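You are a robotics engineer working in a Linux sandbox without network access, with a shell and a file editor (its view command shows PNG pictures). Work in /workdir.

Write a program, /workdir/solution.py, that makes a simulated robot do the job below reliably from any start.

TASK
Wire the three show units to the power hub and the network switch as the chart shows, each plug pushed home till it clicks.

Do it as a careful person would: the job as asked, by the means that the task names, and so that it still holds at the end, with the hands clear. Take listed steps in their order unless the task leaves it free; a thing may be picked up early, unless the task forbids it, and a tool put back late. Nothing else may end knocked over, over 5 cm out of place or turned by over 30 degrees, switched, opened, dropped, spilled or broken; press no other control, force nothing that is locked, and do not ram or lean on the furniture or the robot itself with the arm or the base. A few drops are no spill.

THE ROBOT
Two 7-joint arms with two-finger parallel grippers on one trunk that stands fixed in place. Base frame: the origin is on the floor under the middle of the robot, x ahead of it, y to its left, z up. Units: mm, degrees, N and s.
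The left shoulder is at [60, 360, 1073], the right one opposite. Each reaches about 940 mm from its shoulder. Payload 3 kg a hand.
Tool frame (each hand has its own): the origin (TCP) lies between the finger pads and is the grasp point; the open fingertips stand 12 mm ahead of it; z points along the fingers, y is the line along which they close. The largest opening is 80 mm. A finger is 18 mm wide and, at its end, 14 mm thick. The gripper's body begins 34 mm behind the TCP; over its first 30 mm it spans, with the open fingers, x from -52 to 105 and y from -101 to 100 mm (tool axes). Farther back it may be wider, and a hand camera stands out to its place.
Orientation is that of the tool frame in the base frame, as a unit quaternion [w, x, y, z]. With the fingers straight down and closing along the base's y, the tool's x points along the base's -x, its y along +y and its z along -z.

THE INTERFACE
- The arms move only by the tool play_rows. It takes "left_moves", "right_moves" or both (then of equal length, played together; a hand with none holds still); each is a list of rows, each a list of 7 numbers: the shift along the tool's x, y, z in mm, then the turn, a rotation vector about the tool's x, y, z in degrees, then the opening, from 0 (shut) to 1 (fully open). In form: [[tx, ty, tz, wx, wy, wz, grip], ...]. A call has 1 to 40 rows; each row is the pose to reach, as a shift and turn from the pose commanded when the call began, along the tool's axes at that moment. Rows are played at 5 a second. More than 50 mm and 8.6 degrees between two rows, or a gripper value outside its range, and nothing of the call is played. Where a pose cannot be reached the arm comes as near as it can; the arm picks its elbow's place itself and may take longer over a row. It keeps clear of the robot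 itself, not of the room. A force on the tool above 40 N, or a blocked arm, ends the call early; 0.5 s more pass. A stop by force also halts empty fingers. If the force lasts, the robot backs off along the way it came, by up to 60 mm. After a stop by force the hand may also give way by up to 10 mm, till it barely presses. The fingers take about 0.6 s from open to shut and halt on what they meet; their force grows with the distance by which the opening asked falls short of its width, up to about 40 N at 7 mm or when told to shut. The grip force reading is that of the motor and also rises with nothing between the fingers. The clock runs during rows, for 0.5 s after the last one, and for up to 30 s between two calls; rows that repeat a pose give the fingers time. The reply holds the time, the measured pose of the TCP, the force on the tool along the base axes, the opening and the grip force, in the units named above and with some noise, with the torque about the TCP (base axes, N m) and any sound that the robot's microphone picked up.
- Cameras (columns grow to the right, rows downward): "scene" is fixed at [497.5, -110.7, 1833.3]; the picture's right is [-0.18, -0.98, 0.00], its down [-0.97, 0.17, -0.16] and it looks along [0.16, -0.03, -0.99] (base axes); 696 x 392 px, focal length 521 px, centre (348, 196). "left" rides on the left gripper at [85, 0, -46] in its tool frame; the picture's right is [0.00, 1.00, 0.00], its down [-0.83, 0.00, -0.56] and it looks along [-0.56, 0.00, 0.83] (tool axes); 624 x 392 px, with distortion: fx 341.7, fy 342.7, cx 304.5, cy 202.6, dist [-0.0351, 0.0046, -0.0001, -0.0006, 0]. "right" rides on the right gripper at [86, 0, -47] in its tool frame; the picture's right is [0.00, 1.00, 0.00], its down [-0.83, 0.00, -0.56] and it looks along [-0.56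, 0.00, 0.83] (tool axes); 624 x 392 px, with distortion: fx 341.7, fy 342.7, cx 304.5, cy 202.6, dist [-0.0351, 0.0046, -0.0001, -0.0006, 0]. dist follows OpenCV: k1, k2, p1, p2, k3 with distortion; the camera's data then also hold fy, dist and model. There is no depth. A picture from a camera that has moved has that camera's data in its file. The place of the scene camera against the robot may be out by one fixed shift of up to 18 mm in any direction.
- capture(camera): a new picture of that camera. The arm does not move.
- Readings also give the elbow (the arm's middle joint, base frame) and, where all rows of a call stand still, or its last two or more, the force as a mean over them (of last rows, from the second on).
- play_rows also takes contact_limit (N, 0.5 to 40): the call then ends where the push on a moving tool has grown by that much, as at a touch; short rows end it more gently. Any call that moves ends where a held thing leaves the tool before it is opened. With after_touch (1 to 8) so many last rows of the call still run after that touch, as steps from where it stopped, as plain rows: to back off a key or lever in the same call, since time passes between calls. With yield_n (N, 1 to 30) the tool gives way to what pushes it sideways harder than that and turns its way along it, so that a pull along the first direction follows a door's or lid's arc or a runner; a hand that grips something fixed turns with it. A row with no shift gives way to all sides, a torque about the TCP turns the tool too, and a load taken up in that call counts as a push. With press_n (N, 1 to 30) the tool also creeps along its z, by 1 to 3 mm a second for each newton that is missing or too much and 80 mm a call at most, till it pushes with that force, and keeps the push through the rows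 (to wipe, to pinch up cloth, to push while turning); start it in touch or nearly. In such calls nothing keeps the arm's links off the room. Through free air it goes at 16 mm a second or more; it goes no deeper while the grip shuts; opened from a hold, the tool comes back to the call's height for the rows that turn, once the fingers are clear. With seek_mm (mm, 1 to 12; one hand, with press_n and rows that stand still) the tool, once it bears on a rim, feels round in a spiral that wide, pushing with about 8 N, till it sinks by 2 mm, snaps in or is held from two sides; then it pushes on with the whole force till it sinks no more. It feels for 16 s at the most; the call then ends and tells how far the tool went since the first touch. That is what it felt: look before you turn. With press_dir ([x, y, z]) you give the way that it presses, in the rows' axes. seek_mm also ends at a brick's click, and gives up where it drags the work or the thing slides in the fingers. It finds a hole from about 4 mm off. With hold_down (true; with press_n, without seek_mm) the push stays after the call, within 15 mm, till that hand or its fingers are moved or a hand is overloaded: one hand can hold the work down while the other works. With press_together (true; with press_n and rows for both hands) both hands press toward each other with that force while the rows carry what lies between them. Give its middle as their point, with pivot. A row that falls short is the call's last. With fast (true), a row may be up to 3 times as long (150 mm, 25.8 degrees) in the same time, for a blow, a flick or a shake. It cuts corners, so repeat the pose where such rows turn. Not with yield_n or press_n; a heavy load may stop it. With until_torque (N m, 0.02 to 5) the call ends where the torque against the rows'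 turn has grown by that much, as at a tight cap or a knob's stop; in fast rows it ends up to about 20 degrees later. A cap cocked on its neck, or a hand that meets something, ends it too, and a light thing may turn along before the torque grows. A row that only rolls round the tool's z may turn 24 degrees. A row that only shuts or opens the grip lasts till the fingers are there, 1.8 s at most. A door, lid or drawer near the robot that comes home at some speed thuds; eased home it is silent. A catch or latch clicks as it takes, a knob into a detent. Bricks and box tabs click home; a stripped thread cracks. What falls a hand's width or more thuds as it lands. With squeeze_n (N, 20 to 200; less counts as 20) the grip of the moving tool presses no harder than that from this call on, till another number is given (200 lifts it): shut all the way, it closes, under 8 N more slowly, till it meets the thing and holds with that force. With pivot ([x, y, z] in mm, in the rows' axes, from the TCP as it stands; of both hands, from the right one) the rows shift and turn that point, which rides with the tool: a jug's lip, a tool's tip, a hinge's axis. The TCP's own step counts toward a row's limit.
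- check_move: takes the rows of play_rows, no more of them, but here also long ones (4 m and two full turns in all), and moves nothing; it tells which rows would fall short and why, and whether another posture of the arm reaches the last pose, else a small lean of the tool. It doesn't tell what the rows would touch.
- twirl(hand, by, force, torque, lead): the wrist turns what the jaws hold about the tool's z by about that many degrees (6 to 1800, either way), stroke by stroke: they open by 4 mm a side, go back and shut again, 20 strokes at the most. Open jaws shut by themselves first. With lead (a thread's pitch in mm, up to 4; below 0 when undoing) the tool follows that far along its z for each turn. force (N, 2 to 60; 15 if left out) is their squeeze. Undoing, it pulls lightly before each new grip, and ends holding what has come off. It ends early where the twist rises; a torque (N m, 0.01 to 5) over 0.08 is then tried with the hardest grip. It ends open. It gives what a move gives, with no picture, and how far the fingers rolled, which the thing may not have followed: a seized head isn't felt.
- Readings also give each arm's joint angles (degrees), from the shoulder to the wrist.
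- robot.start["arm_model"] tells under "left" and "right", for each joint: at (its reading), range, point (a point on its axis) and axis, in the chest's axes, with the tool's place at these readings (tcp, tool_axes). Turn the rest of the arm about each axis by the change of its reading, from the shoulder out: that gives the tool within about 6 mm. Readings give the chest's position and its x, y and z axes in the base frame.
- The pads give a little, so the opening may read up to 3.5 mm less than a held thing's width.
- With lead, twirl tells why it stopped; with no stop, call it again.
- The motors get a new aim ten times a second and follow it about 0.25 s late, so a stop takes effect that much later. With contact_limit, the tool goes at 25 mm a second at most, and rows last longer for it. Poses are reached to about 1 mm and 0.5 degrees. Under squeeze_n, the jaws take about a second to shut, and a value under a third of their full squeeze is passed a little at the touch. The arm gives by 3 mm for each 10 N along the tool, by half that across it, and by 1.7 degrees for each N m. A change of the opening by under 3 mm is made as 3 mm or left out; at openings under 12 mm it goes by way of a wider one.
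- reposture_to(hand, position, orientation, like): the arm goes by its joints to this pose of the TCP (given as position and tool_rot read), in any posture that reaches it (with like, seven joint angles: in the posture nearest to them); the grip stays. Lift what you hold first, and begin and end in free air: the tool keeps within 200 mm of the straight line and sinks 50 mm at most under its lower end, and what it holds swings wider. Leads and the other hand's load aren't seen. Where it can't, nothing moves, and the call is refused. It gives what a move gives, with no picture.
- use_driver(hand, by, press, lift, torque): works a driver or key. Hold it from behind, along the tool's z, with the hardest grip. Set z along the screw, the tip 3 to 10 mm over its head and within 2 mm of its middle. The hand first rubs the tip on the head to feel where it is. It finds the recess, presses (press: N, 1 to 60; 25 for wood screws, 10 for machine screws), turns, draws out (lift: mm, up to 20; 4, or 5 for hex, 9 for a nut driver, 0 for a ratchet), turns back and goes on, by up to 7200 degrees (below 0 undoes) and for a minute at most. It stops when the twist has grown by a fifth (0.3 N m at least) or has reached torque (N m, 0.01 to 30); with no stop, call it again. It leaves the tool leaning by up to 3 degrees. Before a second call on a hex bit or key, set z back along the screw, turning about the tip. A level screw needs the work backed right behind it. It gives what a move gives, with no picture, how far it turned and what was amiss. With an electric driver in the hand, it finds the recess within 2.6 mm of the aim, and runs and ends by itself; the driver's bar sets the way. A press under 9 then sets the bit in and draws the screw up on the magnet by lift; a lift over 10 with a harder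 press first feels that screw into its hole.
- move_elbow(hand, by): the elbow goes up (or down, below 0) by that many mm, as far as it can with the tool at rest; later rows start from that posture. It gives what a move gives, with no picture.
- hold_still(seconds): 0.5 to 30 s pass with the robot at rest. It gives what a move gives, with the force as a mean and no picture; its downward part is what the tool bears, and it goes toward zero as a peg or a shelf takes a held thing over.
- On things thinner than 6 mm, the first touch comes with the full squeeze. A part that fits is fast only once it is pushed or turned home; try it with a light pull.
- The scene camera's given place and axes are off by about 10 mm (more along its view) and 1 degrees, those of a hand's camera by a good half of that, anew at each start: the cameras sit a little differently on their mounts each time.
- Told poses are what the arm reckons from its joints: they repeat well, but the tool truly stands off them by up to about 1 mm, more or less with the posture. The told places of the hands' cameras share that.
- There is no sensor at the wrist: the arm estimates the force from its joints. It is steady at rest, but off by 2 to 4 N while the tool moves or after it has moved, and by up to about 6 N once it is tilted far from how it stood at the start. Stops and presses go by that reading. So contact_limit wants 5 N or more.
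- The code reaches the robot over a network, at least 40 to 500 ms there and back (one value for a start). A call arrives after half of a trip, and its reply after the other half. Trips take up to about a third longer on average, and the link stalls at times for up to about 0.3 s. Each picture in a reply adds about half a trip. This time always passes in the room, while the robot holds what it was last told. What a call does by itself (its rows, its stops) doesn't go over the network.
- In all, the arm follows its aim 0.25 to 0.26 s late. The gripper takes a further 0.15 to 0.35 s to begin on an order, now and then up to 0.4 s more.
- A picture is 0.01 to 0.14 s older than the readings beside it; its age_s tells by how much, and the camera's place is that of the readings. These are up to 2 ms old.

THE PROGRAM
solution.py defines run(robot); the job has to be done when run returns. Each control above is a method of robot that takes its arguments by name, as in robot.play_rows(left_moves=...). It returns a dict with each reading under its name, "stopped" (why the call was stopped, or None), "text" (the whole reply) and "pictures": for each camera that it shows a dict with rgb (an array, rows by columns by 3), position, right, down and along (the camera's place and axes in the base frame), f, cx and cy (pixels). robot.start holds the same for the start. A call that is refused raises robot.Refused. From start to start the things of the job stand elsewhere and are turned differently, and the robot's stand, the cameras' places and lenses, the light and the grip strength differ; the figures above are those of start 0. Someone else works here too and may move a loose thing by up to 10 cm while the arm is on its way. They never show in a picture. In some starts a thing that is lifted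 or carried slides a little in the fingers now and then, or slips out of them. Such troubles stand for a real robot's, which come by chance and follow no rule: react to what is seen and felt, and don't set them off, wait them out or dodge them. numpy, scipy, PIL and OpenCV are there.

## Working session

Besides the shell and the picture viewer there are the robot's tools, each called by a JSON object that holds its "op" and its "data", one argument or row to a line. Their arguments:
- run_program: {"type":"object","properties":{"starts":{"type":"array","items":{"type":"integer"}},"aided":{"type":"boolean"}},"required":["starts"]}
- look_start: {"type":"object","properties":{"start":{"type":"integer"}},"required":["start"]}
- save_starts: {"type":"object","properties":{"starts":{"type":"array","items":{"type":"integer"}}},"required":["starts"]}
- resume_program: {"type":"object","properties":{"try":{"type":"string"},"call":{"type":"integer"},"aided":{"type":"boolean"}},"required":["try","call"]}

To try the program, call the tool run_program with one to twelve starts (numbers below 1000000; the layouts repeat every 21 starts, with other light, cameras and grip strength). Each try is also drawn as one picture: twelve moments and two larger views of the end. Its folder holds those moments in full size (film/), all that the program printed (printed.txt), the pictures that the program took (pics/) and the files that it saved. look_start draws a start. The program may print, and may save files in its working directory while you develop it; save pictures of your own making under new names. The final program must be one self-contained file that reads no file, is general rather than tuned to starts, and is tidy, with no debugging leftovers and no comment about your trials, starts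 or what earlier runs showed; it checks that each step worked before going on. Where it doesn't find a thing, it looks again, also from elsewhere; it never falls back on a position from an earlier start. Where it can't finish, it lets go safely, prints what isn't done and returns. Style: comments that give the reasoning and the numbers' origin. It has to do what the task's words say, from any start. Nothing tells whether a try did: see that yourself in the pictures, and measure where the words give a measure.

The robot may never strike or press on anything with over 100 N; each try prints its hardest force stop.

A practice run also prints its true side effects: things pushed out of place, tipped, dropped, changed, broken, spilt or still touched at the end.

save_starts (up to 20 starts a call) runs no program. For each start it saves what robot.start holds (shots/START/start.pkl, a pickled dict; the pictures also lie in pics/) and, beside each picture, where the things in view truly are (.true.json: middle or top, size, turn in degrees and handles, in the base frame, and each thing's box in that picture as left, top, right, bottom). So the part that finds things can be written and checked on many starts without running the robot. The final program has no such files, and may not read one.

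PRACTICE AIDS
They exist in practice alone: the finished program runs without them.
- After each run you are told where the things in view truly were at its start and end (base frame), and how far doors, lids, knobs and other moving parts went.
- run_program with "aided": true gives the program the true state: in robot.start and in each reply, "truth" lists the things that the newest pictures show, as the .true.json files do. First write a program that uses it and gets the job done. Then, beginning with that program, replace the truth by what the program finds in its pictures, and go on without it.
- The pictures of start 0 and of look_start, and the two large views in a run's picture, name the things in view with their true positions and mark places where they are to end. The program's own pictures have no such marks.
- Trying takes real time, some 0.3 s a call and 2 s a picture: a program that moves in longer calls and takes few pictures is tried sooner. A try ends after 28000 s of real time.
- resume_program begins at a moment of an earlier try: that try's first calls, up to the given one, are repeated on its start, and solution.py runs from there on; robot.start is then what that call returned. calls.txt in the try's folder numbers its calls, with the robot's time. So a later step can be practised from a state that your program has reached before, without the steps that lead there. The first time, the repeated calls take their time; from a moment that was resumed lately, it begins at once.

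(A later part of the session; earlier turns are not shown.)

View /workdir/v/a.png

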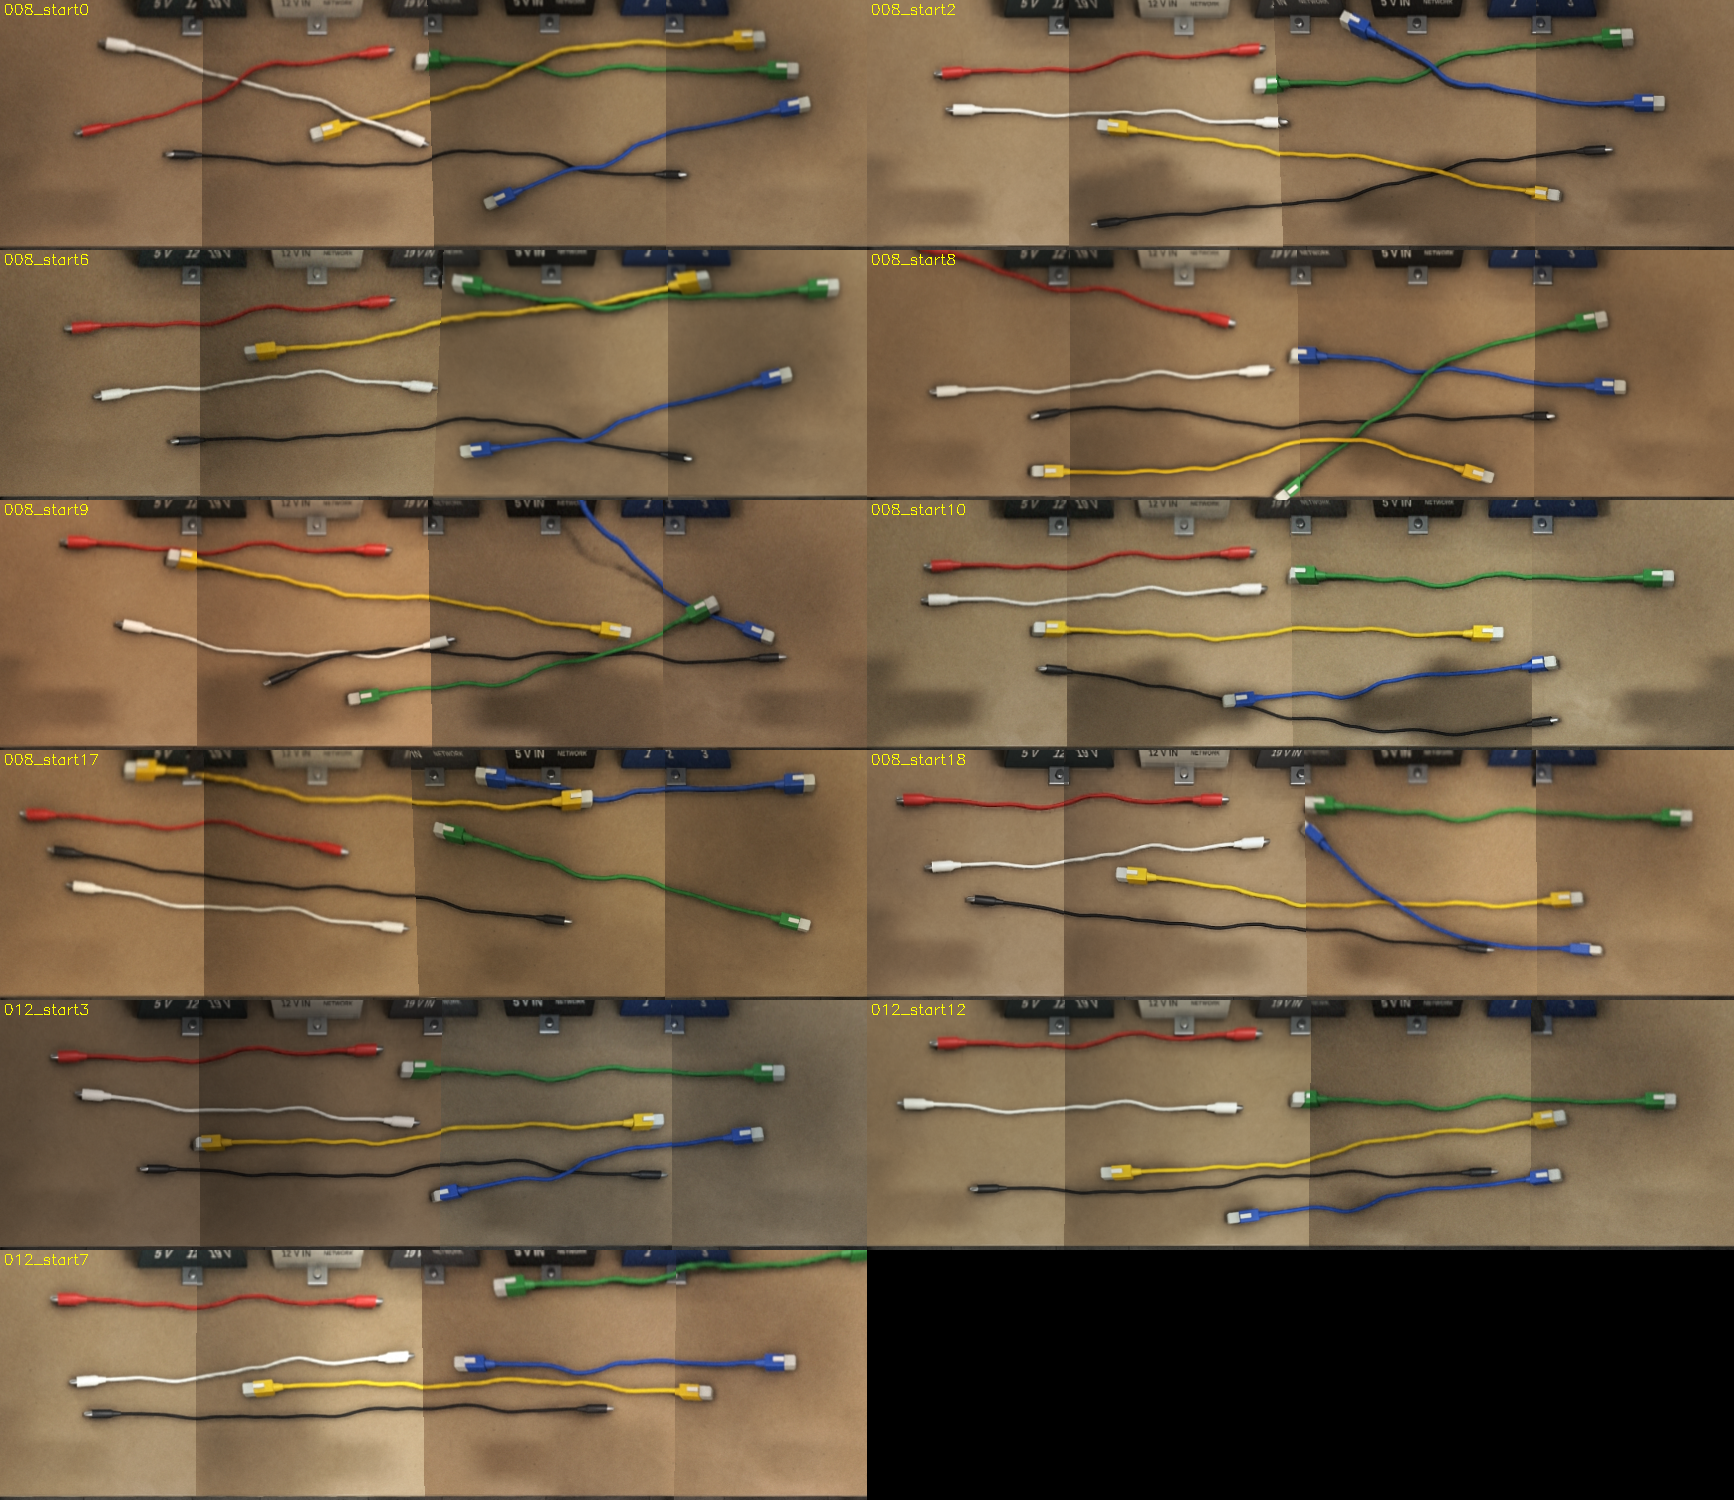

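```bash
cd /workdir && cat build.sh && wc -l src/*.py dev/debug.py && cat src/p1_base.py
```

```text
#!/bin/sh
cd /workdir && cat src/p*.py dev/debug.py $1 > solution.py && python3 -m py_compile solution.py
  232 src/p1_base.py
  150 src/p2_row.py
  318 src/p3_see.py
  163 src/p4_plan.py
  412 src/p5_job.py
   48 dev/debug.py
 1323 total
"""Wire three show units to a power hub and a network switch, as the chart shows.

The program finds the row of sockets and calibrates both hand cameras on it. Then, plug by plug,
it surveys the table, measures the chosen plug from three close views, picks it up and pushes it
home till the click is heard. A plug that lies badly is first turned over or laid on a clear spot.
At the end every socket is looked at once more. Units: mm, degrees, N.
"""
from dataclasses import dataclass
from itertools import combinations, product

import cv2
import numpy as np
from scipy.optimize import least_squares, minimize
from scipy.spatial import cKDTree
from scipy.spatial.transform import Rotation

# ------------------------------------------------------------------------------------ the job
# The five boxes are screwed down in one row. All sizes in this block were measured in calibrated
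# close-up pictures or by touch. Per socket: its offset to the left of the row's middle, and the
# lead that the wiring chart gives it.
SOCKETS = {
    'hub 5 V': (330, 'black'), 'hub 12 V': (290, 'red'), 'hub 19 V': (250, 'white'),
    'server power': (164, 'red'), 'server network': (116, 'yellow'),
    'node power': (24, 'white'), 'node network': (-24, 'green'),
    'miner power': (-116, 'black'), 'miner network': (-164, 'blue'),
    'switch 1': (-250, 'yellow'), 'switch 2': (-290, 'green'), 'switch 3': (-330, 'blue'),
}
POWER, NETWORK = ('red', 'white', 'black'), ('yellow', 'green', 'blue')
LEADS = POWER + NETWORK
SOCKET_HEIGHT = 34.0
# Solids of the row: offset to the left, half width, from and to behind the faces, height.
BOXES = [(290, 65, 0, 72, 67), (140, 52, 0, 72, 67), (0, 52, 0, 82, 67), (-140, 52, 0, 72, 67),
         (-290, 65, 0, 62, 67), (-140, 24, 20, 68, 80)]                # the last is the miner's fan
TAB_HALF_WIDTH, TAB_LENGTH, TAB_HEIGHT = 11, 22, 5                     # screw tab before each box

# ---------------------------------------------------------------------------------- the robot
HANDS = ('left', 'right')
SIDE = {'left': 1, 'right': -1}
OTHER = {'left': 'right', 'right': 'left'}
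FULL_OPENING = 80.0
FINGERS_DOWN = np.diag([-1.0, 1.0, -1.0])
UP = np.array([0.0, 0.0, 1.0])


def rot(axis, angle):
    i, j = {'x': (1, 2), 'y': (2, 0), 'z': (0, 1)}[axis]
    matrix, cos, sin = np.eye(3), np.cos(np.radians(angle)), np.sin(np.radians(angle))
    matrix[i, i], matrix[i, j], matrix[j, i], matrix[j, j] = cos, -sin, sin, cos
    return matrix


def turn(vector):
    return Rotation.from_rotvec(vector, degrees=True).as_matrix()


def turn_vector(matrix):
    return Rotation.from_matrix(matrix).as_rotvec(degrees=True)


def attitude(heading, tilt=0.0, roll=0.0):
    """Axes (ahead, left, up) of a thing that points along heading, its nose raised by tilt."""
    return rot('z', heading) @ rot('y', -tilt) @ rot('x', roll)


def tool_axes(heading=0.0, pitch=0.0, roll=0.0):
    """Fingers down, the camera looking along heading; pitch swings the fingertips forward."""
    return attitude(heading, 0.0, roll) @ rot('y', -pitch) @ FINGERS_DOWN


def wrap(angle):
    return (angle + 180.0) % 360.0 - 180.0


def grid(*axes):
    return np.stack(np.meshgrid(*axes, indexing='ij'), -1).reshape(-1, len(axes)).astype(float)


class GiveUp(Exception):
    """The job cannot be carried on."""


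class View:
    """A hand camera's picture. fix holds the shift and turn that correct the camera's told pose."""

    def __init__(self, shot, fix):
        self.shot, self.rgb = shot, shot['rgb']
        told = Rotation.from_matrix(np.array([shot['right'], shot['down'], shot['along']]).T).as_matrix()
        self.origin = shot['position'] + told @ fix[:3]
        self.axes = told @ turn(fix[3:])

    def project(self, points):
        """Pixels (column, row) of base-frame points; far outside the picture if behind the lens."""
        local = (points - self.origin) @ self.axes
        depth = np.maximum(local[..., 2], 1e-3)
        x, y = local[..., 0] / depth, local[..., 1] / depth
        k1, k2, p1, p2 = self.shot.get('dist', np.zeros(5))[:4]
        r2 = np.minimum(x * x + y * y, 3.0)            # the lens model only holds inside the picture
        gain = 1 + r2 * (k1 + r2 * k2)
        column = self.shot['cx'] + self.shot['f'] * (x * gain + 2 * p1 * x * y + p2 * (r2 + 2 * x * x))
        row = self.shot['cy'] + self.shot.get('fy', self.shot['f']) * (y * gain + p1 * (r2 + 2 * y * y) + 2 * p2 * x * y)
        return np.where(local[..., 2:] > 5, np.clip(np.stack([column, row], -1), -1e4, 1e4), -1e4)

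    def shows(self, points):
        pixels = self.project(points)
        return np.all((pixels >= 0) & (pixels <= np.array(self.rgb.shape[1::-1]) - 1), axis=-1)

    def sample(self, image, points):
        """The image's values at a 2-D array of points; zero outside the picture."""
        return cv2.remap(image, self.project(points).astype(np.float32), None, cv2.INTER_LINEAR)


class Arms:
    """Moves to absolute poses, on top of the robot's relative rows. Each call starts afresh from
    the measured pose, so errors do not add up; a long move ends within a few mm, a short one within 1."""

    def __init__(self, robot):
        self.robot, self.reading = robot, robot.start
        self.opening = {hand: min(self.gap(hand), FULL_OPENING) for hand in HANDS}
        self.camera_fix = {hand: np.zeros(6) for hand in HANDS}
        self.clicks = 0

    def pose(self, hand):
        w, x, y, z = self.reading[hand + '_tool_rot']
        return np.array(self.reading[hand + '_position'], float), Rotation.from_quat([x, y, z, w]).as_matrix()

    def gap(self, hand):
        return self.reading[hand + '_finger_gap']

    def look(self, hand):
        view = View(self.robot.capture(camera=hand)['pictures'][hand], self.camera_fix[hand])
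        view.hand, view.tool, view.gap = hand, self.pose(hand), self.gap(hand)
        return view

    @staticmethod
    def split(hand, axes):
        """Heading and lean of a tool. The heading is unwrapped to the range of that arm's last
        joint (some 120 degrees outward, 210 inward), so that no path winds it past its stop."""
        x, y, z, w = Rotation.from_matrix(axes @ FINGERS_DOWN).as_quat()
        heading = wrap(np.degrees(2 * np.arctan2(z, w)) + 35 * SIDE[hand]) - 35 * SIDE[hand]
        return heading, turn_vector(rot('z', -heading) @ axes @ FINGERS_DOWN)

    @staticmethod
    def reach_left(hand, position, axes):
        """Millimetres by which the arm could still stretch at this pose. From the arm model: the
        wrist lies 207 mm behind the TCP and 88 mm off the tool's axis, at most 719 from the shoulder."""
        arm = position - 207 * axes[:, 2] - [60, 360 * SIDE[hand], 1073]
        along = arm @ axes[:, 2]
        return 719 - np.hypot(along, np.sqrt(arm @ arm - along ** 2) - 88)

    def path(self, hand, poses, step, angle_step=6.5):
        """Poses at most step mm and angle_step degrees apart, from the present one through poses."""
        path, (start, start_axes) = [], self.pose(hand)
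        for end, end_axes in poses:
            (h0, lean0), (h1, lean1) = self.split(hand, start_axes), self.split(hand, end_axes)
            angle = np.hypot(h1 - h0, np.linalg.norm(lean1 - lean0))
            count = int(np.ceil(max(np.linalg.norm(end - start) / step, angle / angle_step, 1e-3)))
            for t in np.arange(1, count + 1) / count:
                axes = rot('z', h0 + t * (h1 - h0)) @ turn(lean0 + t * (lean1 - lean0)) @ FINGERS_DOWN
                path.append((start + t * (end - start), axes))
            start, start_axes = end, end_axes
        return path

    def rows(self, hand, path):
        """Rows for a path. A turn past half a circle keeps its sense, so that rows stay close."""
        origin, frame = self.pose(hand)
        rows, last = [], np.zeros(3)
        for position, axes in path:
            vector = turn_vector(frame.T @ axes)
            if np.linalg.norm(vector - last) > 180:
                vector *= 1 - 360 / np.linalg.norm(vector)
            rows.append([*(frame.T @ (position - origin)), *vector, self.opening[hand] / FULL_OPENING])
            last = vector
        return np.array(rows).tolist()

    def send(self, control, **arguments):
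        """One call that moves. True unless it was stopped or refused."""
        try:
            self.reading = getattr(self.robot, control)(**arguments)
        except self.robot.Refused:
            return False
        self.clicks += any(line.startswith('heard') and 'snap' in line for line in self.reading['text'].splitlines())
        return not self.reading['stopped']

    def play(self, paths, **options):
        """Play the paths of one or both hands together. True if nothing stopped them."""
        length = max(map(len, paths.values()))
        paths = {hand: path + path[-1:] * (length - len(path)) for hand, path in paths.items()}
        per_call = 26                                           # so many rows turn by under half a circle
        for first in range(0, length, per_call):
            moves = {hand + '_moves': self.rows(hand, path[first:first + per_call]) for hand, path in paths.items()}
            if not self.send('play_rows', **moves, **options):
                return False
        return True

    def is_at(self, hand, pose, tolerance=8.0):
        position, axes = self.pose(hand)
        return max(np.linalg.norm(position - pose[0]), np.linalg.norm(turn_vector(axes.T @ pose[1]))) < tolerance

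    def go(self, hand, *poses, step=40.0, opening=None, **options):
        """Move through poses, and rest for one row so that the arm settles. True if it arrived."""
        if opening is not None:
            self.opening[hand] = opening
        path = self.path(hand, poses, step)
        return self.play({hand: path + path[-1:]}, **options) and self.is_at(hand, poses[-1])

    def travel(self, poses):
        """Take empty hands, opened, to poses high over the table. An arm that a joint's stop holds
        back is brought there in the posture it had at the start."""
        self.opening.update(dict.fromkeys(poses, FULL_OPENING))
        paths = {hand: self.path(hand, [pose], 47.0) for hand, pose in poses.items()}
        self.play({hand: path + path[-1:] for hand, path in paths.items()})
        for hand, (position, axes) in poses.items():
            if not self.is_at(hand, (position, axes), 20.0):
                self.send('reposture_to', hand=hand, position=position.tolist(), like=self.robot.start[hand + '_joint angles'],
                          orientation=np.roll(Rotation.from_matrix(axes).as_quat(), 1).tolist())

    def grip(self, hand, opening, back=0.0):
        """Set the fingers' opening, after drawing back along them. Any load is taken off first, or
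        the fingers would scrape; the arm gives by 0.3 mm a newton along them and half that across."""
        force = self.pose(hand)[1].T @ self.reading[hand + '_wrist_force']
        shift = np.sign(force) * np.maximum(abs(force) - 4, 0) * [0.15, 0.15, 0.3] - [0, 0, back]
        rows = [[*shift.tolist(), 0, 0, 0, gap / FULL_OPENING] for gap in (self.opening[hand], opening, opening)]
        self.opening[hand] = opening
        self.send('play_rows', **{hand + '_moves': rows})

    def can_reach(self, hand, *poses):
        rows = self.rows(hand, self.path(hand, poses, 150.0, 30.0))
        try:
            return 'fall short' not in self.robot.check_move(**{hand + '_moves': rows})['text']
        except self.robot.Refused:
            return False
```

```bash
cd /workdir && cat src/p5_job.py
```

```text
# -------------------------------------------------------------------------------- doing the job
MAX_STEPS = 30                  # twelve plugs, and room for moving and turning them


@dataclass
class Step:
    """A plug to take with a hand. far: the lead's other plug, if it is known. drag: that plug
    cannot be taken where it lies, and is to be drawn out by this one."""
    cost: float
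    hand: str
    plug: Plug
    socket: str
    far: np.ndarray
    drag: bool = False


class Job:
    def __init__(self, robot):
        self.arms = Arms(robot)
        self.rows, self.table, self.sights, self.loose = {}, None, [], {}
        self.seated = set()
        self.tried = []                     # the lead of each step that plugged nothing in
        self.missed = []                    # plugs that could not be taken as they lay

    # ---- looking
    def over_table(self, hand, outward, before=204.0, above=207.0, pitch=-5.0):
        """From this pose the camera takes in the table from its front edge to the boxes."""
        row = self.rows[hand]
        return row.world([-before, outward * SIDE[hand], above]), tool_axes(row.heading, pitch)

    def park(self, hand):
        if not self.arms.is_at(hand, self.over_table(hand, 425), 20.0):
            self.arms.travel({hand: self.over_table(hand, 425)})

    def find_sockets(self):
        middles = locate_row(self.arms)
        for hand in HANDS:
            self.arms.travel({OTHER[hand]: (middles[hand] + [-240, -440 * SIDE[hand], 200], tool_axes())})
            self.rows[hand] = calibrate(self.arms, hand, middles[hand])

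    def picture_table(self, **pose):
        """Four sights of the table; the hand that is nearer the middle looks there first."""
        views, inner = [], min(HANDS, key=lambda h: abs(self.rows[h].local(self.arms.pose(h)[0])[1]))
        for hand in (inner, OTHER[inner]):
            self.arms.travel({hand: self.over_table(hand, 140, **pose), OTHER[hand]: self.over_table(OTHER[hand], 425, **pose)})
            views += [self.arms.look(each) for each in HANDS]
        if self.table is None:
            self.table = measure_table(views, self.rows['left'])
        return [Sight(view, self.rows[view.hand], self.table) for view in views]

    def seated_plug(self, hand, socket):
        """A plug that is home: the front of its body is flush with the box."""
        row, lead = self.rows[hand], SOCKETS[socket][1]
        return Plug(lead, row.sockets[socket] - (12.5 if lead in POWER else 10.5) * row.axes[:, 0], row.heading)

    def open_sockets(self, lead):
        return [name for name in lead_sockets(lead) if name not in self.seated]

    def survey(self):
        """Find the loose plugs of the unfinished leads. While one is not seen clearly, the table is
        looked at from another place."""
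        self.sights = []
        for pose in ({}, dict(before=150.0, above=170.0, pitch=4.0)):
            self.sights += self.picture_table(**pose)
            self.loose, clear = {}, True
            for lead in filter(self.open_sockets, LEADS):
                seated = [self.seated_plug('left', name).centre for name in lead_sockets(lead) if name in self.seated]
                self.loose[lead] = spot_plugs(self.sights, self.rows['left'], lead, seated)[:2 - len(seated)]
                clear &= sum(plug.match > 0.25 for plug in self.loose[lead]) == 2 - len(seated)
            if clear:
                break

    def look_closely(self, hand, centre, heading, stands):
        """Sights of a place from stands: ahead of it, to its left, above it, and the hand's pitch."""
        row, sights = self.rows[hand], []
        places = centre + np.array(stands)[:, :3] @ attitude(heading).T
        # Kept before the faces, the camera sees past the boxes and the hand stays off the chart.
        places[:2] -= max(row.local(places[:2])[:, 0].max() + 15, 0) * row.axes[:, 0]
        places -= np.outer(np.maximum(row.local(places)[:, 0] + 15, 0), row.axes[:, 0])
        for place, (*_, pitch) in zip(places, stands):
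            axes = tool_axes(heading, pitch)
            outward = (place - [60, 360 * SIDE[hand], 0]) * [1, 1, 0]
            lean = turn(3 * np.cross(outward, UP) / np.linalg.norm(outward))
            for _ in range(8):                          # leaning away from the shoulder adds reach
                if self.arms.reach_left(hand, place, axes) < 15:
                    axes = lean @ axes
            self.arms.go(hand, (place, axes), step=48, opening=FULL_OPENING)
            sights.append(Sight(self.arms.look(hand), row, self.table))
        return sights

    def inspect(self):
        """Look down on each box's plugs along the row. Only those seen in place stay seated."""
        for offset, half_width, *_ in BOXES[:5]:
            hand = nearer_hand(self.rows['left'].world([0, offset, 0]))
            row = self.rows[hand]
            self.park(OTHER[hand])
            sights = self.look_closely(hand, row.world([-25, offset, SOCKET_HEIGHT]), row.heading - 90 * SIDE[hand],
                                       [(0, 0, 100, 0), (50, 0, 100, -8)])
            for name in [name for name in self.seated if abs(SOCKETS[name][0] - offset) < half_width]:
                home = self.seated_plug(hand, name)
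                plug = PlugFit(sights, home.lead, home.centre).refine(home, [1, 1, 1], 60)[1]
                print('inspected', name, plug.centre - home.centre, round(plug.match, 2))
                if plug.match < -5:
                    self.seated.remove(name)

    def clearance(self, lead):
        """For each cell of the table: the distance to other leads, boxes and edges; and the cells."""
        def other_leads(sight):
            own = cv2.dilate(sight.ink[lead], np.ones((13, 13)))
            return np.max([ink for colour, ink in sight.ink.items() if colour != lead], axis=0) * (1 - own) * ~sight.hidden

        taken, cells = plan_view(self.rows['left'], self.sights, other_leads, 3)
        shown, _ = plan_view(self.rows['left'], self.sights, lambda sight: ~sight.hidden, 3)
        free = (np.nan_to_num(taken).max(0) < 0.5) & (np.nan_to_num(shown).max(0) > 0.5)
        return 2 * cv2.distanceTransform(free.astype(np.uint8), cv2.DIST_L2, 5), cells

    def lying_on(self, lead):
        """The unfinished leads that lie across a lead."""
        return {other for sight in self.sights for other in crossing_leads(sight, lead) if other in self.loose}

    # ---- choosing
    def misses(self, plug):
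        return sum(other.lead == plug.lead and np.linalg.norm(other.centre - plug.centre) < 15 for other in self.missed)

    def best_hand(self, plug, socket):
        """Cost and hand of the best grasp, as far as the survey tells; the cost is infinite if none."""
        hands = [hand for hand in HANDS if plug.centre[1] * SIDE[hand] > -180]
        for along in (-3, 8):
            options = [(grasp.cost, hand) for hand in hands for grasp in plan_grasps(self.rows[hand], hand, plug, socket, along)]
            if options:
                return min(options)
        return np.inf, nearer_hand(plug.centre)

    def next_for(self, lead):
        """The step that a lead needs. Of two plugs the harder goes first, while the lead is still free;
        if only one can be taken, the other is drawn out by it."""
        row, sockets = self.rows['left'], self.open_sockets(lead)
        ends = sorted(self.loose[lead], key=lambda plug: -row.local(plug.centre)[1])
        if len(ends) < len(sockets) and ends[0].axes[:, 0] @ row.axes[:, 1] < 0:
            sockets = sockets[1:]                       # a plug that points right is the right end
        fixed = [row.sockets[name] for name in lead_sockets(lead) if name in self.seated]
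        steps = [Step(*self.best_hand(plug, socket), plug, socket, (fixed + [end.centre for end in ends if end is not plug] + [None])[0])
                 for plug, socket in zip(ends, sockets)]
        easy = [step for step in steps if step.cost < np.inf and self.misses(step.plug) < 3]
        if not easy:
            return min(steps, key=lambda step: (self.misses(step.plug), row.local(step.plug.centre)[0]))
        step = max(easy, key=lambda step: step.cost)
        step.drag = len(easy) < 2 and not fixed
        return step

    def choose(self):
        """The next step. A lead that is begun is finished first. Else that lead is taken which lies on
        top, nearest the boxes and clear of others, and whose arch will cover the fewest plugs. A lead
        that keeps giving trouble has to wait."""
        row, steps = self.rows['left'], []
        for lead, ends in self.loose.items():
            if not ends:
                continue
            step, begun = self.next_for(lead), len(self.open_sockets(lead)) == 1
            room, cells = self.clearance(lead)
            crowding = sum(max(24 - room.flat[np.argmin(np.linalg.norm(cells - row.local(plug.centre), axis=-1))], 0) for plug in ends)
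            covered = sum(np.linalg.norm(final_loop(lead) - row.local(plug.centre)[:2], axis=1).min() < 28
                          for other, plugs in self.loose.items() if other != lead for plug in plugs)
            above = self.lying_on(lead)
            step.cost = (-30 * begun - 3 * (self.tried[-1:] == [lead]) + 5 * max(self.tried.count(lead) - 2, 0)
                         + (8 + 8 * step.drag) * len(above) + crowding / 10 + 1.5 * covered + 20 * (step.far is None)
                         + 30 * (step.plug.match < 0.25) - max(row.local(plug.centre)[0] for plug in ends) / 15)
            if above: print('under', lead, above)
            steps.append(step)
        return min(steps, key=lambda step: step.cost, default=None)

    def find_grasp(self, step, sights):
        """How to get at a measured plug: by its body, else by its cord, else with a rake of the shut
        fingers. Each miss at the same place puts the next of these ways first."""
        hand, row, plug, socket = step.hand, self.rows[step.hand], step.plug, step.socket
        others = [other for ends in self.loose.values() for other in ends
                  if other.lead != plug.lead or np.linalg.norm(other.centre - plug.centre) > 60]
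        others += [self.seated_plug(hand, name) for name in self.seated]
        tops = np.concatenate([NOTHING] + [other.centre + grid(np.arange(-18, 22, 3), [-4, 0, 4], [5]) @ other.axes.T for other in others])
        further = []

        def cord_sights():
            if not further:
                further.extend(self.look_closely(hand, plug.centre, plug.heading, [(-75, 55, 100, 12), (-75, -55, 100, 12)]))
            return sights + further

        def by_body():
            cords = other_cords(sights, plug, 40)
            return [grasp for along in (-3, -7, 4, 10, -13) for grasp in plan_grasps(row, hand, plug, socket, along, cords, tops)]

        def by_cord():
            cords, grasps = other_cords(cord_sights(), plug, 135), []
            for distance, piece in trace_cord(cord_sights(), plug, row.table)[1::2]:
                piece.centre = piece.centre + distance * piece.axes[:, 0]
                grasps += plan_grasps(row, hand, piece, socket, -distance, cords, tops)
            return grasps

        def by_rake():
            return plan_rakes(row, hand, plug, trace_cord(cord_sights(), plug, row.table)[1::2], tops)

        ways = [by_body, by_cord, by_rake]
        for way in np.roll(ways, -self.misses(plug)):
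            for grasp in sorted(way(), key=lambda grasp: grasp.cost)[:8]:
                if self.arms.can_reach(hand, grasp.back(60), grasp.back(0)):
                    return grasp
        return None

    def clear_spots(self, step, hold, taut_from=None):
        """Costs and tool poses for laying the plug where it will be easy to take, best first: away from
        boxes, edges and other leads, not far off, in line with its cord and within the cord's reach."""
        row, plug = self.rows[step.hand], step.plug
        room, cells = self.clearance(plug.lead)
        places, room = row.world(cells[::3, ::3].reshape(-1, 3) * [1, 1, 0]) + 6 * UP, room[::3, ::3].ravel()
        before, aside = -row.local(places)[:, 0], abs(row.local(places)[:, 1])
        anchor, span = (plug.centre - 220 * plug.axes[:, 0], 220) if taut_from is None else (taut_from, lead_length(plug.lead) - 20)
        costs = (np.linalg.norm(places - plug.centre, axis=1) / 30 + np.maximum(36 - room, 0) / 2
                 + abs(np.linalg.norm(places - anchor, axis=1) - span) / 25 + np.maximum(120 - before, 0) / 4
                 + np.maximum(before + self.table[0, 0] + 70, 0) / 4 + np.maximum(aside - self.table[1, 1] + 60, 0) / 4)
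        if len(self.open_sockets(plug.lead)) == 1:
            costs += np.maximum(np.linalg.norm(places - step.far, axis=1) - lead_length(plug.lead) + 40, 0)
        inserters = [hand for hand in HANDS if strain(hand, row.sockets[step.socket] - [15, 0, -8], tool_axes(0, 16), 8) < np.inf]
        spots, usable = [], np.flatnonzero((room > 4) & (before > 70) & (before < -self.table[0, 0] - 35))
        for i in usable[np.argsort(costs[usable])[:900:3]]:
            heading = np.degrees(np.arctan2(*(places[i] - anchor)[1::-1]))
            pose = hold.tool_for(places[i], attitude(heading, 0, 90 * plug.quarters))
            if free_run(row, *pose, hand_outline(24))[1] > 2 and row.local(pose[0])[0] > self.table[0, 0] + 20:
                later = min([strain(hand, places[i], tool_axes(heading, 10)) for hand in inserters] + [9])
                spots.append((costs[i] + 2 * strain(step.hand, *pose) + 2 * later, pose))
        return sorted((spot for spot in spots if spot[0] < np.inf), key=lambda spot: spot[0])

    # ---- handling
    def holds(self, grasp):
        """The gap reads up to 2 mm under a plug's width; a second cord in the grip adds 3 or more."""
        return -2.8 < self.arms.gap(grasp.hand) - grasp.width < 1.2

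    def withdraw(self, hand):
        position, axes = self.arms.pose(hand)
        position = position - 30 * axes[:, 2]
        self.arms.go(hand, (position, axes), (position + max(self.rows[hand].table + 110 - position[2], 0) * UP, axes), step=20)

    def let_go(self, hand, opening=24.0):
        self.arms.grip(hand, opening)
        self.withdraw(hand)

    def touch_down(self, grasp):
        """Go down to a grasp, the last of the way slowly and ready for a touch. The table's height is
        known to 2 mm, so a shallow grasp goes on by that much. Returns how far the hand fell short."""
        arms, hand = self.arms, grasp.hand
        arms.go(hand, grasp.back(60), grasp.back(40), opening=grasp.opening)
        arms.go(hand, grasp.back(22), step=8)
        arms.go(hand, grasp.back(-np.clip(4 - grasp.depth, 0, 2)), step=2.5, contact_limit=8)
        return (grasp.position - arms.pose(hand)[0]) @ grasp.axes[:, 2]

    def pick(self, grasp):
        """Take the plug and lift it. Returns its hold, or None with the hand empty and clear."""
        arms, hand, row = self.arms, grasp.hand, self.rows[grasp.hand]
        if self.touch_down(grasp) < 5:
            arms.grip(hand, 0.0, back=0.4)
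            hold = hold_of(grasp.plug, *arms.pose(hand))
            if self.holds(grasp):
                # A plug that sticks in the mouth of a socket has to come out straight.
                sticks = row.local(grasp.plug.centre + grasp.plug.tip * grasp.plug.axes[:, 0])[::2] > [0, 25]
                clear = grasp.position - 20 * row.axes[:, 0] if sticks.all() else grasp.back(30)[0]
                lifted = (clear - 15 * grasp.axes[:, 2]) * [1, 1, 0] + (row.table + CARRY_HEIGHT) * UP
                arms.go(hand, (clear, grasp.axes), (lifted, tool_axes(grasp.plug.heading, 10)), step=15, contact_limit=16)
                if self.holds(grasp):
                    return hold
        self.let_go(hand, grasp.opening)
        return None

    def rake(self, grasp):
        """Draw the lead toward the robot till the fingers can take it upright, 110 mm before the boxes.
        Behind the lead they keep just off the table; on top of it they press a little."""
        arms, hand, row = self.arms, grasp.hand, self.rows[grasp.hand]
        behind = self.touch_down(grasp) < 3.5 and grasp.depth == 0
        position, axes = arms.pose(hand)
        position = position + (1.0 if behind else -1.0) * UP
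        stroke = max(row.local(position)[0] + 92, 35)
        arms.go(hand, (position, axes), (position - stroke * row.axes[:, 0], axes), step=4, contact_limit=14)
        self.withdraw(hand)

    def lay_down(self, hand, pose):
        """Lower the plug till it is just above the table or meets something, and let go."""
        position, axes = pose
        position = position + min(free_run(self.rows[hand], position, axes, hand_outline(22))[0], 0) * axes[:, 2]
        self.arms.go(hand, (position + 55 * UP, axes), step=20, contact_limit=14)
        position = self.arms.pose(hand)[0] * [1, 1, 0] + position[2] * UP
        self.arms.go(hand, (position + 22 * UP, axes), step=15)
        self.arms.go(hand, (position + 3 * UP, axes), step=2.5, contact_limit=7)
        self.let_go(hand)

    def turn_over(self, hand, plug, spots):
        """Roll a network plug by 65 degrees, well past its balance at 40 to 50, and let it slide off the
        finger onto its next face; the stiff cord turns the far plug along. If the arm cannot lean the
        short way to clip up, it goes the long way round. False if it can do neither."""
        row, options = self.rows[hand], []
        for (cost, (position, upright)), swing, way in product(spots[:60:10], (0, 20, -20, 40, -40), (1, -1)):
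            upright = rot('z', swing) @ upright
            axes = turn(65 * way * attitude(Arms.split(hand, upright)[0])[:, 0]) @ upright
            height = row.table + 14 - (hand_outline(50) @ axes.T)[:, 2].min()       # the rail clears other plugs
            position = position * [1, 1, 0] + height * UP
            long_way = way * plug.roll > 0 and abs(plug.quarters) == 1
            if row.local(position - 207 * axes[:, 2])[0] < -30:                     # the wrist stays off the boxes
                poses = [(position + 10 * UP, upright), (position + 10 * UP, axes), (position, axes),
                         (position - 35 * axes[:, 2], axes), (position - 35 * axes[:, 2] + 40 * UP, upright)]
                options.append((cost + abs(swing) / 12 + 12 * long_way + 0.5 * (way * plug.roll > 0), poses))
        for _, poses in sorted(options, key=lambda option: option[0]):
            if self.arms.can_reach(hand, *poses):
                self.arms.go(hand, *poses[:3], step=15, contact_limit=18)
                self.arms.grip(hand, 50.0)
                self.arms.go(hand, *poses[3:], step=15)
                return True
        return False

    def draw_out(self, step, hold):
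        """Pull the lead till its far plug lies some 130 mm before the boxes; returns that place. The hand
        goes toward the robot, and to the side by what a long lead needs beyond that. If the far plug was
        not seen, the lead is lifted over the table's middle instead, which draws it in from any side."""
        row, plug, length = self.rows[step.hand], step.plug, lead_length(step.plug.lead)
        side = np.sign(plug.axes[:, 0] @ row.axes[:, 1])
        if step.far is None:
            far = np.array([-160, row.local(plug.centre)[1] - 200 * side, 6])
            reach = [0, 100 * side, length - 40]
        else:
            far = np.array([-130, row.local(step.far)[1] + 50 * side, 6])
            reach = [-200, side * np.sqrt((length - 15) ** 2 - 200 ** 2 - 170 ** 2), 170]
        axes = attitude(row.heading + side * 100, 0, 90 * plug.quarters)
        self.arms.go(step.hand, hold.tool_for(row.world(far + reach), axes), step=20, contact_limit=14)
        return row.world(far)

    def push_home(self, grasp, hold, socket):
        """Bring the plug to its socket and push till it clicks; 27 N is more than the stiffer network
        plugs take. The robot feels for the hole itself. A plug that sticks in it is rocked a little."""
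        arms, hand, row = self.arms, grasp.hand, self.rows[grasp.hand]
        clicks = arms.clicks
        arrived = arms.go(hand, at_socket(row, socket, hold, 25, 40), at_socket(row, socket, hold, 12), step=20, contact_limit=14)
        if arrived and self.holds(grasp):
            arms.go(hand, at_socket(row, socket, hold, 1.5), step=4, contact_limit=10)
            push = dict(press_n=27, press_dir=(arms.pose(hand)[1].T @ row.axes[:, 0]).tolist())
            arms.play({hand: [arms.pose(hand)] * 5}, seek_mm=5, **push)
            if arms.clicks == clicks and self.holds(grasp):
                before = (at_socket(row, socket, hold, 0)[0] - arms.pose(hand)[0]) @ row.axes[:, 0]
                leans = [np.eye(3)] * 4 + [turn([0, 4 * np.cos(a), 2 * np.sin(a)]) for a in np.linspace(0, 4 * np.pi, 16)]
                arms.play({hand: [at_socket(row, socket, hold, before, lean=lean) for lean in leans + [np.eye(3)] * 4]}, **push)
            if arms.clicks > clicks:
                return True
        position, axes = arms.pose(hand)
        position = position - 25 * row.axes[:, 0]
        arms.go(hand, (position, axes), (position + 40 * UP, axes), step=10)
        return False

    def carry_out(self, step):
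        """One step. True if it left a plug seated."""
        hand, seen = step.hand, step.plug
        self.park(OTHER[hand])
        sights = self.look_closely(hand, seen.centre, seen.heading, [(-5, 55, 100, 12), (-5, -55, 100, 12), (55, 0, 85, -18)])
        plug, grasp = measure_plug(sights, seen), None
        print('measured', plug)
        if plug and plug.match > 0.25:
            off = {name: np.linalg.norm(plug.centre - self.seated_plug(hand, name).centre) for name in lead_sockets(plug.lead)}
            nearest = min(off, key=off.get)
            if off[nearest] < (20 if nearest in self.seated else 2.5):
                self.seated.add(nearest)
            else:
                step.plug = plug
                grasp = self.find_grasp(step, sights)
        print('grasp', grasp)
        if grasp and not grasp.width:
            self.rake(grasp)
        hold = self.pick(grasp) if grasp and grasp.width else None
        if hold is None:
            self.missed.append(seen)
            return False
        self.missed = []
        taut_from = self.draw_out(step, hold) if step.drag else None
        if grasp.direct and self.holds(grasp) and self.push_home(grasp, hold, step.socket):
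            self.seated.add(step.socket)
            self.let_go(hand, 22.0)
            return True
        spots = self.clear_spots(step, hold, taut_from) if self.holds(grasp) else []
        if not spots:
            self.lay_down(hand, (grasp.position, grasp.axes)) if self.holds(grasp) else self.let_go(hand)
        elif step.drag or not (plug.quarters and self.turn_over(hand, plug, spots)):
            self.lay_down(hand, spots[0][1])
        return False

    def wire(self):
        self.find_sockets()
        for _ in range(MAX_STEPS):
            if len(self.seated) == len(SOCKETS):
                self.inspect()
            if len(self.seated) == len(SOCKETS):
                return
            self.survey()
            step = self.choose()
            print('step', step)
            if step is None:
                raise GiveUp('the plugs that are left were not found')
            if not self.carry_out(step):
                self.tried.append(step.plug.lead)


def run(robot):
    job = Job(robot)
    try:
        job.wire()
    except GiveUp as reason:
        print('Stopped:', reason)
    if len(job.rows) == 2:
        job.picture_table()
    print('Not plugged in:', ', '.join(name for name in SOCKETS if name not in job.seated))
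```

```bash
cd /workdir && cat src/p4_plan.py
```

```text
# ----------------------------------------------------------------------------- planning a grasp
FINGERTIP = 12.0                # ahead of the TCP
CARRY_HEIGHT = 85.0             # of the TCP: hand, camera and plug then pass over the boxes
NOTHING = np.zeros((0, 3))
CORD = 4.4                      # thickness of a cord (3.8 for power, 4.7 for network)


def hand_outline(gap):
    """Points of a hand that can meet the table or a box, in tool axes: the tapering fingers, the
    rail they run on, the body above it, a block at its front and the camera at its back."""
    fingers = [grid([-9, 9], [-out, -gap / 2, gap / 2, out], [z])
               for z, out in zip(np.linspace(FINGERTIP, -34, 6), np.linspace(14, 26, 6) + gap / 2)]
    return np.concatenate(fingers + [grid([-24, 24], np.linspace(-101, 101, 81), [-34.5]),
                                     grid([-33, 33], np.linspace(-101, 101, 21), [-42]),
                                     grid([-52], [-25, 0, 25], [-45]), grid([70, 88, 105], [-17, 17], [-34])])


def free_run(row, position, axes, outline, boxes=solids(1.5)):
    """How far a hand can go on along its fingers: till it meets the table or a screw tab, and till it
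    meets a box. Below 0, it is too deep already."""
    points, way = row.local(position + outline @ axes.T), axes[:, 2] @ row.axes + 1e-9
    crossings = (boxes[:, :, None] - points) / way
    enter, leave = crossings.min(1).max(-1), crossings.max(1).min(-1)
    runs = np.where(enter < leave, enter, np.inf).min(1)
    return min(runs[len(BOXES):].min(), np.min(points[:, 2] / -way[2])), runs[:len(BOXES)].min()


def run_onto(tops, position, axes, opening):
    """How far the fingertips can go on till they stand on one of these points."""
    x, y, z = ((tops - position) @ axes).T
    return z[(abs(x) < 10.5) & (abs(y) < opening / 2 + 15.5)].min(initial=99) - FINGERTIP


def strain(hand, position, axes, spare=2.0):
    """A cost for poses near the arm's full stretch or its last joint's stop; infinite beyond them.
    A swing of the elbow takes that joint's place for some 35 degrees."""
    azimuth = np.degrees(np.arctan2(position[1] - 360 * SIDE[hand], position[0] - 60))
    outward = SIDE[hand] * (Arms.split(hand, axes)[0] - azimuth)
    reach, excess = Arms.reach_left(hand, position, axes) - spare, max(outward - 115, -200 - outward, 0)
    return np.inf if reach < 0 or excess > 35 else max(20 - reach, 0) / 8 + excess / 8


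@dataclass
class Hold:
    """How a plug sits in a hand: its middle and its axes, in tool axes."""
    centre: np.ndarray
    axes: np.ndarray

    def tool_for(self, centre, axes):
        tool = axes @ self.axes.T
        return centre - tool @ self.centre, tool


def hold_of(plug, position, axes):
    """The hold after a tool at this pose has shut. The pads centre the plug and turn its nearest
    faces flat to them; its place and slope along the pads stay as they were."""
    ahead = axes.T @ plug.axes[:, 0]
    upright = FINGERS_DOWN @ rot('y', np.degrees(np.arctan2(ahead[2], -ahead[0])))
    return Hold(axes.T @ (plug.centre - position) * [1, 0, 1], upright @ rot('x', 90 * plug.quarters))


def at_socket(row, socket, hold, tip_before, above=0.0, lean=np.eye(3)):
    """The tool's pose when the held plug's tip is tip_before mm before its socket."""
    axes, tip = row.axes @ lean, row.sockets[socket] - tip_before * row.axes[:, 0] + above * UP
    return hold.tool_for(tip - Plug(SOCKETS[socket][1], None, 0).tip * axes[:, 0], axes)


@dataclass
class Grasp:
    hand: str
    plug: Plug                  # as it will lie to the hand; taken by its cord, it comes out straight
    position: np.ndarray
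    axes: np.ndarray
    width: float                # of what is gripped
    opening: float
    depth: float                # by which the fingertips pass its axis
    direct: bool                # good enough to push the plug home with
    cost: float

    def back(self, distance):
        return self.position - distance * self.axes[:, 2], self.axes


def plan_grasps(row, hand, plug, socket, along, cords=NOTHING, plugs=NOTHING):
    """Ways for a hand to take a plug, along mm ahead of its middle. The hand may lean about the plug
    to clear the boxes, and its fingers may stand on other cords, but not on other plugs; both cost
    depth. A round plug holds while the pads reach to its axis, a square one with less."""
    if along < -25:
        width, height, firm, least, rolls = CORD, CORD, np.inf, 1.0, (0, 4, 8)
    elif plug.lead in POWER:
        width, height, firm, least, rolls = 10.2, 10.2, 0.6, 0.3, (0, 4, 8, 11)
    else:
        width, height = (11.5, 14.0) if plug.quarters % 2 else (14.0, 11.5)
        firm, least, rolls = -1.0, -3.0, (0, 4, 8, 11, 14, 16)
    outline, point, grasps = hand_outline(width), plug.centre + along * plug.axes[:, 0], []
    pressed = cords * [1, 1, 0] + (row.table + CORD) * UP
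    for pitch, side in product((10, 16, 22, 4, 0, -8, -16), (1, -1)):
        for roll in side * np.array(rolls)[side < 0:]:
            slant = np.radians(abs(roll - plug.roll + 90 * plug.quarters)) if width > 11 else 0.0
            axes = attitude(plug.heading, plug.tilt, roll) @ rot('y', -pitch) @ FINGERS_DOWN
            level = point - FINGERTIP * axes[:, 2]                  # the fingertips at the plug's axis
            opening = max(width * np.cos(slant) + height * np.sin(slant) + 6.5, 13.0)
            depth, box_run = free_run(row, level, axes, outline)
            unhindered = min(depth, 5.0)
            depth = min(unhindered, run_onto(np.concatenate([pressed, plugs]), level, axes, opening))
            x, y, _ = ((cords - level) @ axes).T                    # a raised cord would be caught, too
            caught = np.sum((abs(x) < 10) & (abs(y) < opening / 2) & (cords[:, 2] > max(row.table + 6.5, point[2]))) > 3
            if depth < least or box_run < depth + 1 or slant > 0.5 or caught:
                continue
            position = level + depth * axes[:, 2]
            cost = (strain(hand, position, axes) + 0.5 * max(3.5 - depth, 0) + 0.04 * abs(pitch - 10)
                    + 0.04 * abs(roll) + 0.04 * abs(along + 3))
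            home = np.inf
            if depth >= firm and -8 < along < -2 and pitch > 0 and not plug.quarters:
                home = strain(hand, *at_socket(row, socket, hold_of(plug, position, axes), -10), spare=8)
            if cost < np.inf:
                grasps.append(Grasp(hand, plug, position, axes, width, opening, depth, home < np.inf, cost + min(home, 10)))
            if depth == unhindered:                                 # leaning further gains nothing
                break
    return grasps


def plan_rakes(row, hand, plug, pieces, plugs):
    """Ways to set the shut fingers down between a lead and the boxes, near its plug, to draw it away
    from them. The hand faces the boxes, and its lean lets the fingertips get close to them. Where
    there is no room behind the lead, they bear on its top, which moves it less far."""
    half = 5.1 if plug.lead in POWER else 7.0
    points = [(4, plug.centre - 4 * plug.axes[:, 0], half)] + [(distance, piece.centre, CORD / 2) for distance, piece in pieces]
    outline, rakes = hand_outline(0), []
    for (distance, point, half), pitch, short in product(points, (15, 19), (0, 3, 6, 9, 12)):
        axes = tool_axes(row.heading, pitch)
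        slant = abs(row.axes[:, 1] @ plug.axes[:, 1] / (row.axes[:, 1] @ plug.axes[:, 0] + 1e-9))
        edge = point + (half + 2 + min(14 * slant, 14) - short) * row.axes[:, 0]
        edge[2] = row.table + 1 if short < 3 else point[2] + half - 1
        position = edge - axes @ [9, 0, FINGERTIP]
        table_run, box_run = free_run(row, position, axes, outline)
        cost = strain(hand, position, axes) + distance / 25 + short + (pitch - 15) / 8
        if min(box_run, table_run + 2, run_onto(plugs, position, axes, 8)) > 0 and cost < np.inf:
            rakes.append(Grasp(hand, plug, position, axes, 0.0, 0.0, -short, False, cost))
    return rakes


def nearer_hand(place):
    return 'left' if place[1] > 0 else 'right'


def lead_sockets(lead):
    """A lead's two sockets, the left one first."""
    return [name for name, (_, colour) in SOCKETS.items() if colour == lead]


def lead_length(lead):
    """From plug to plug; as measured, 145 mm more than lies between its sockets and 355 at least."""
    left, right = (SOCKETS[name][0] for name in lead_sockets(lead))
    return max(left - right + 145.0, 355.0)


def final_loop(lead):
    """Where a lead will lie when both its plugs are in, in the row's axes: an arch 135 mm deep."""
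    left, right = (SOCKETS[name][0] for name in lead_sockets(lead))
    angles = np.linspace(0, np.pi, 80)
    return np.stack([-30 - 105 * np.sin(angles) ** 0.7, (left + right) / 2 + (left - right) / 2 * np.cos(angles)], -1)
```

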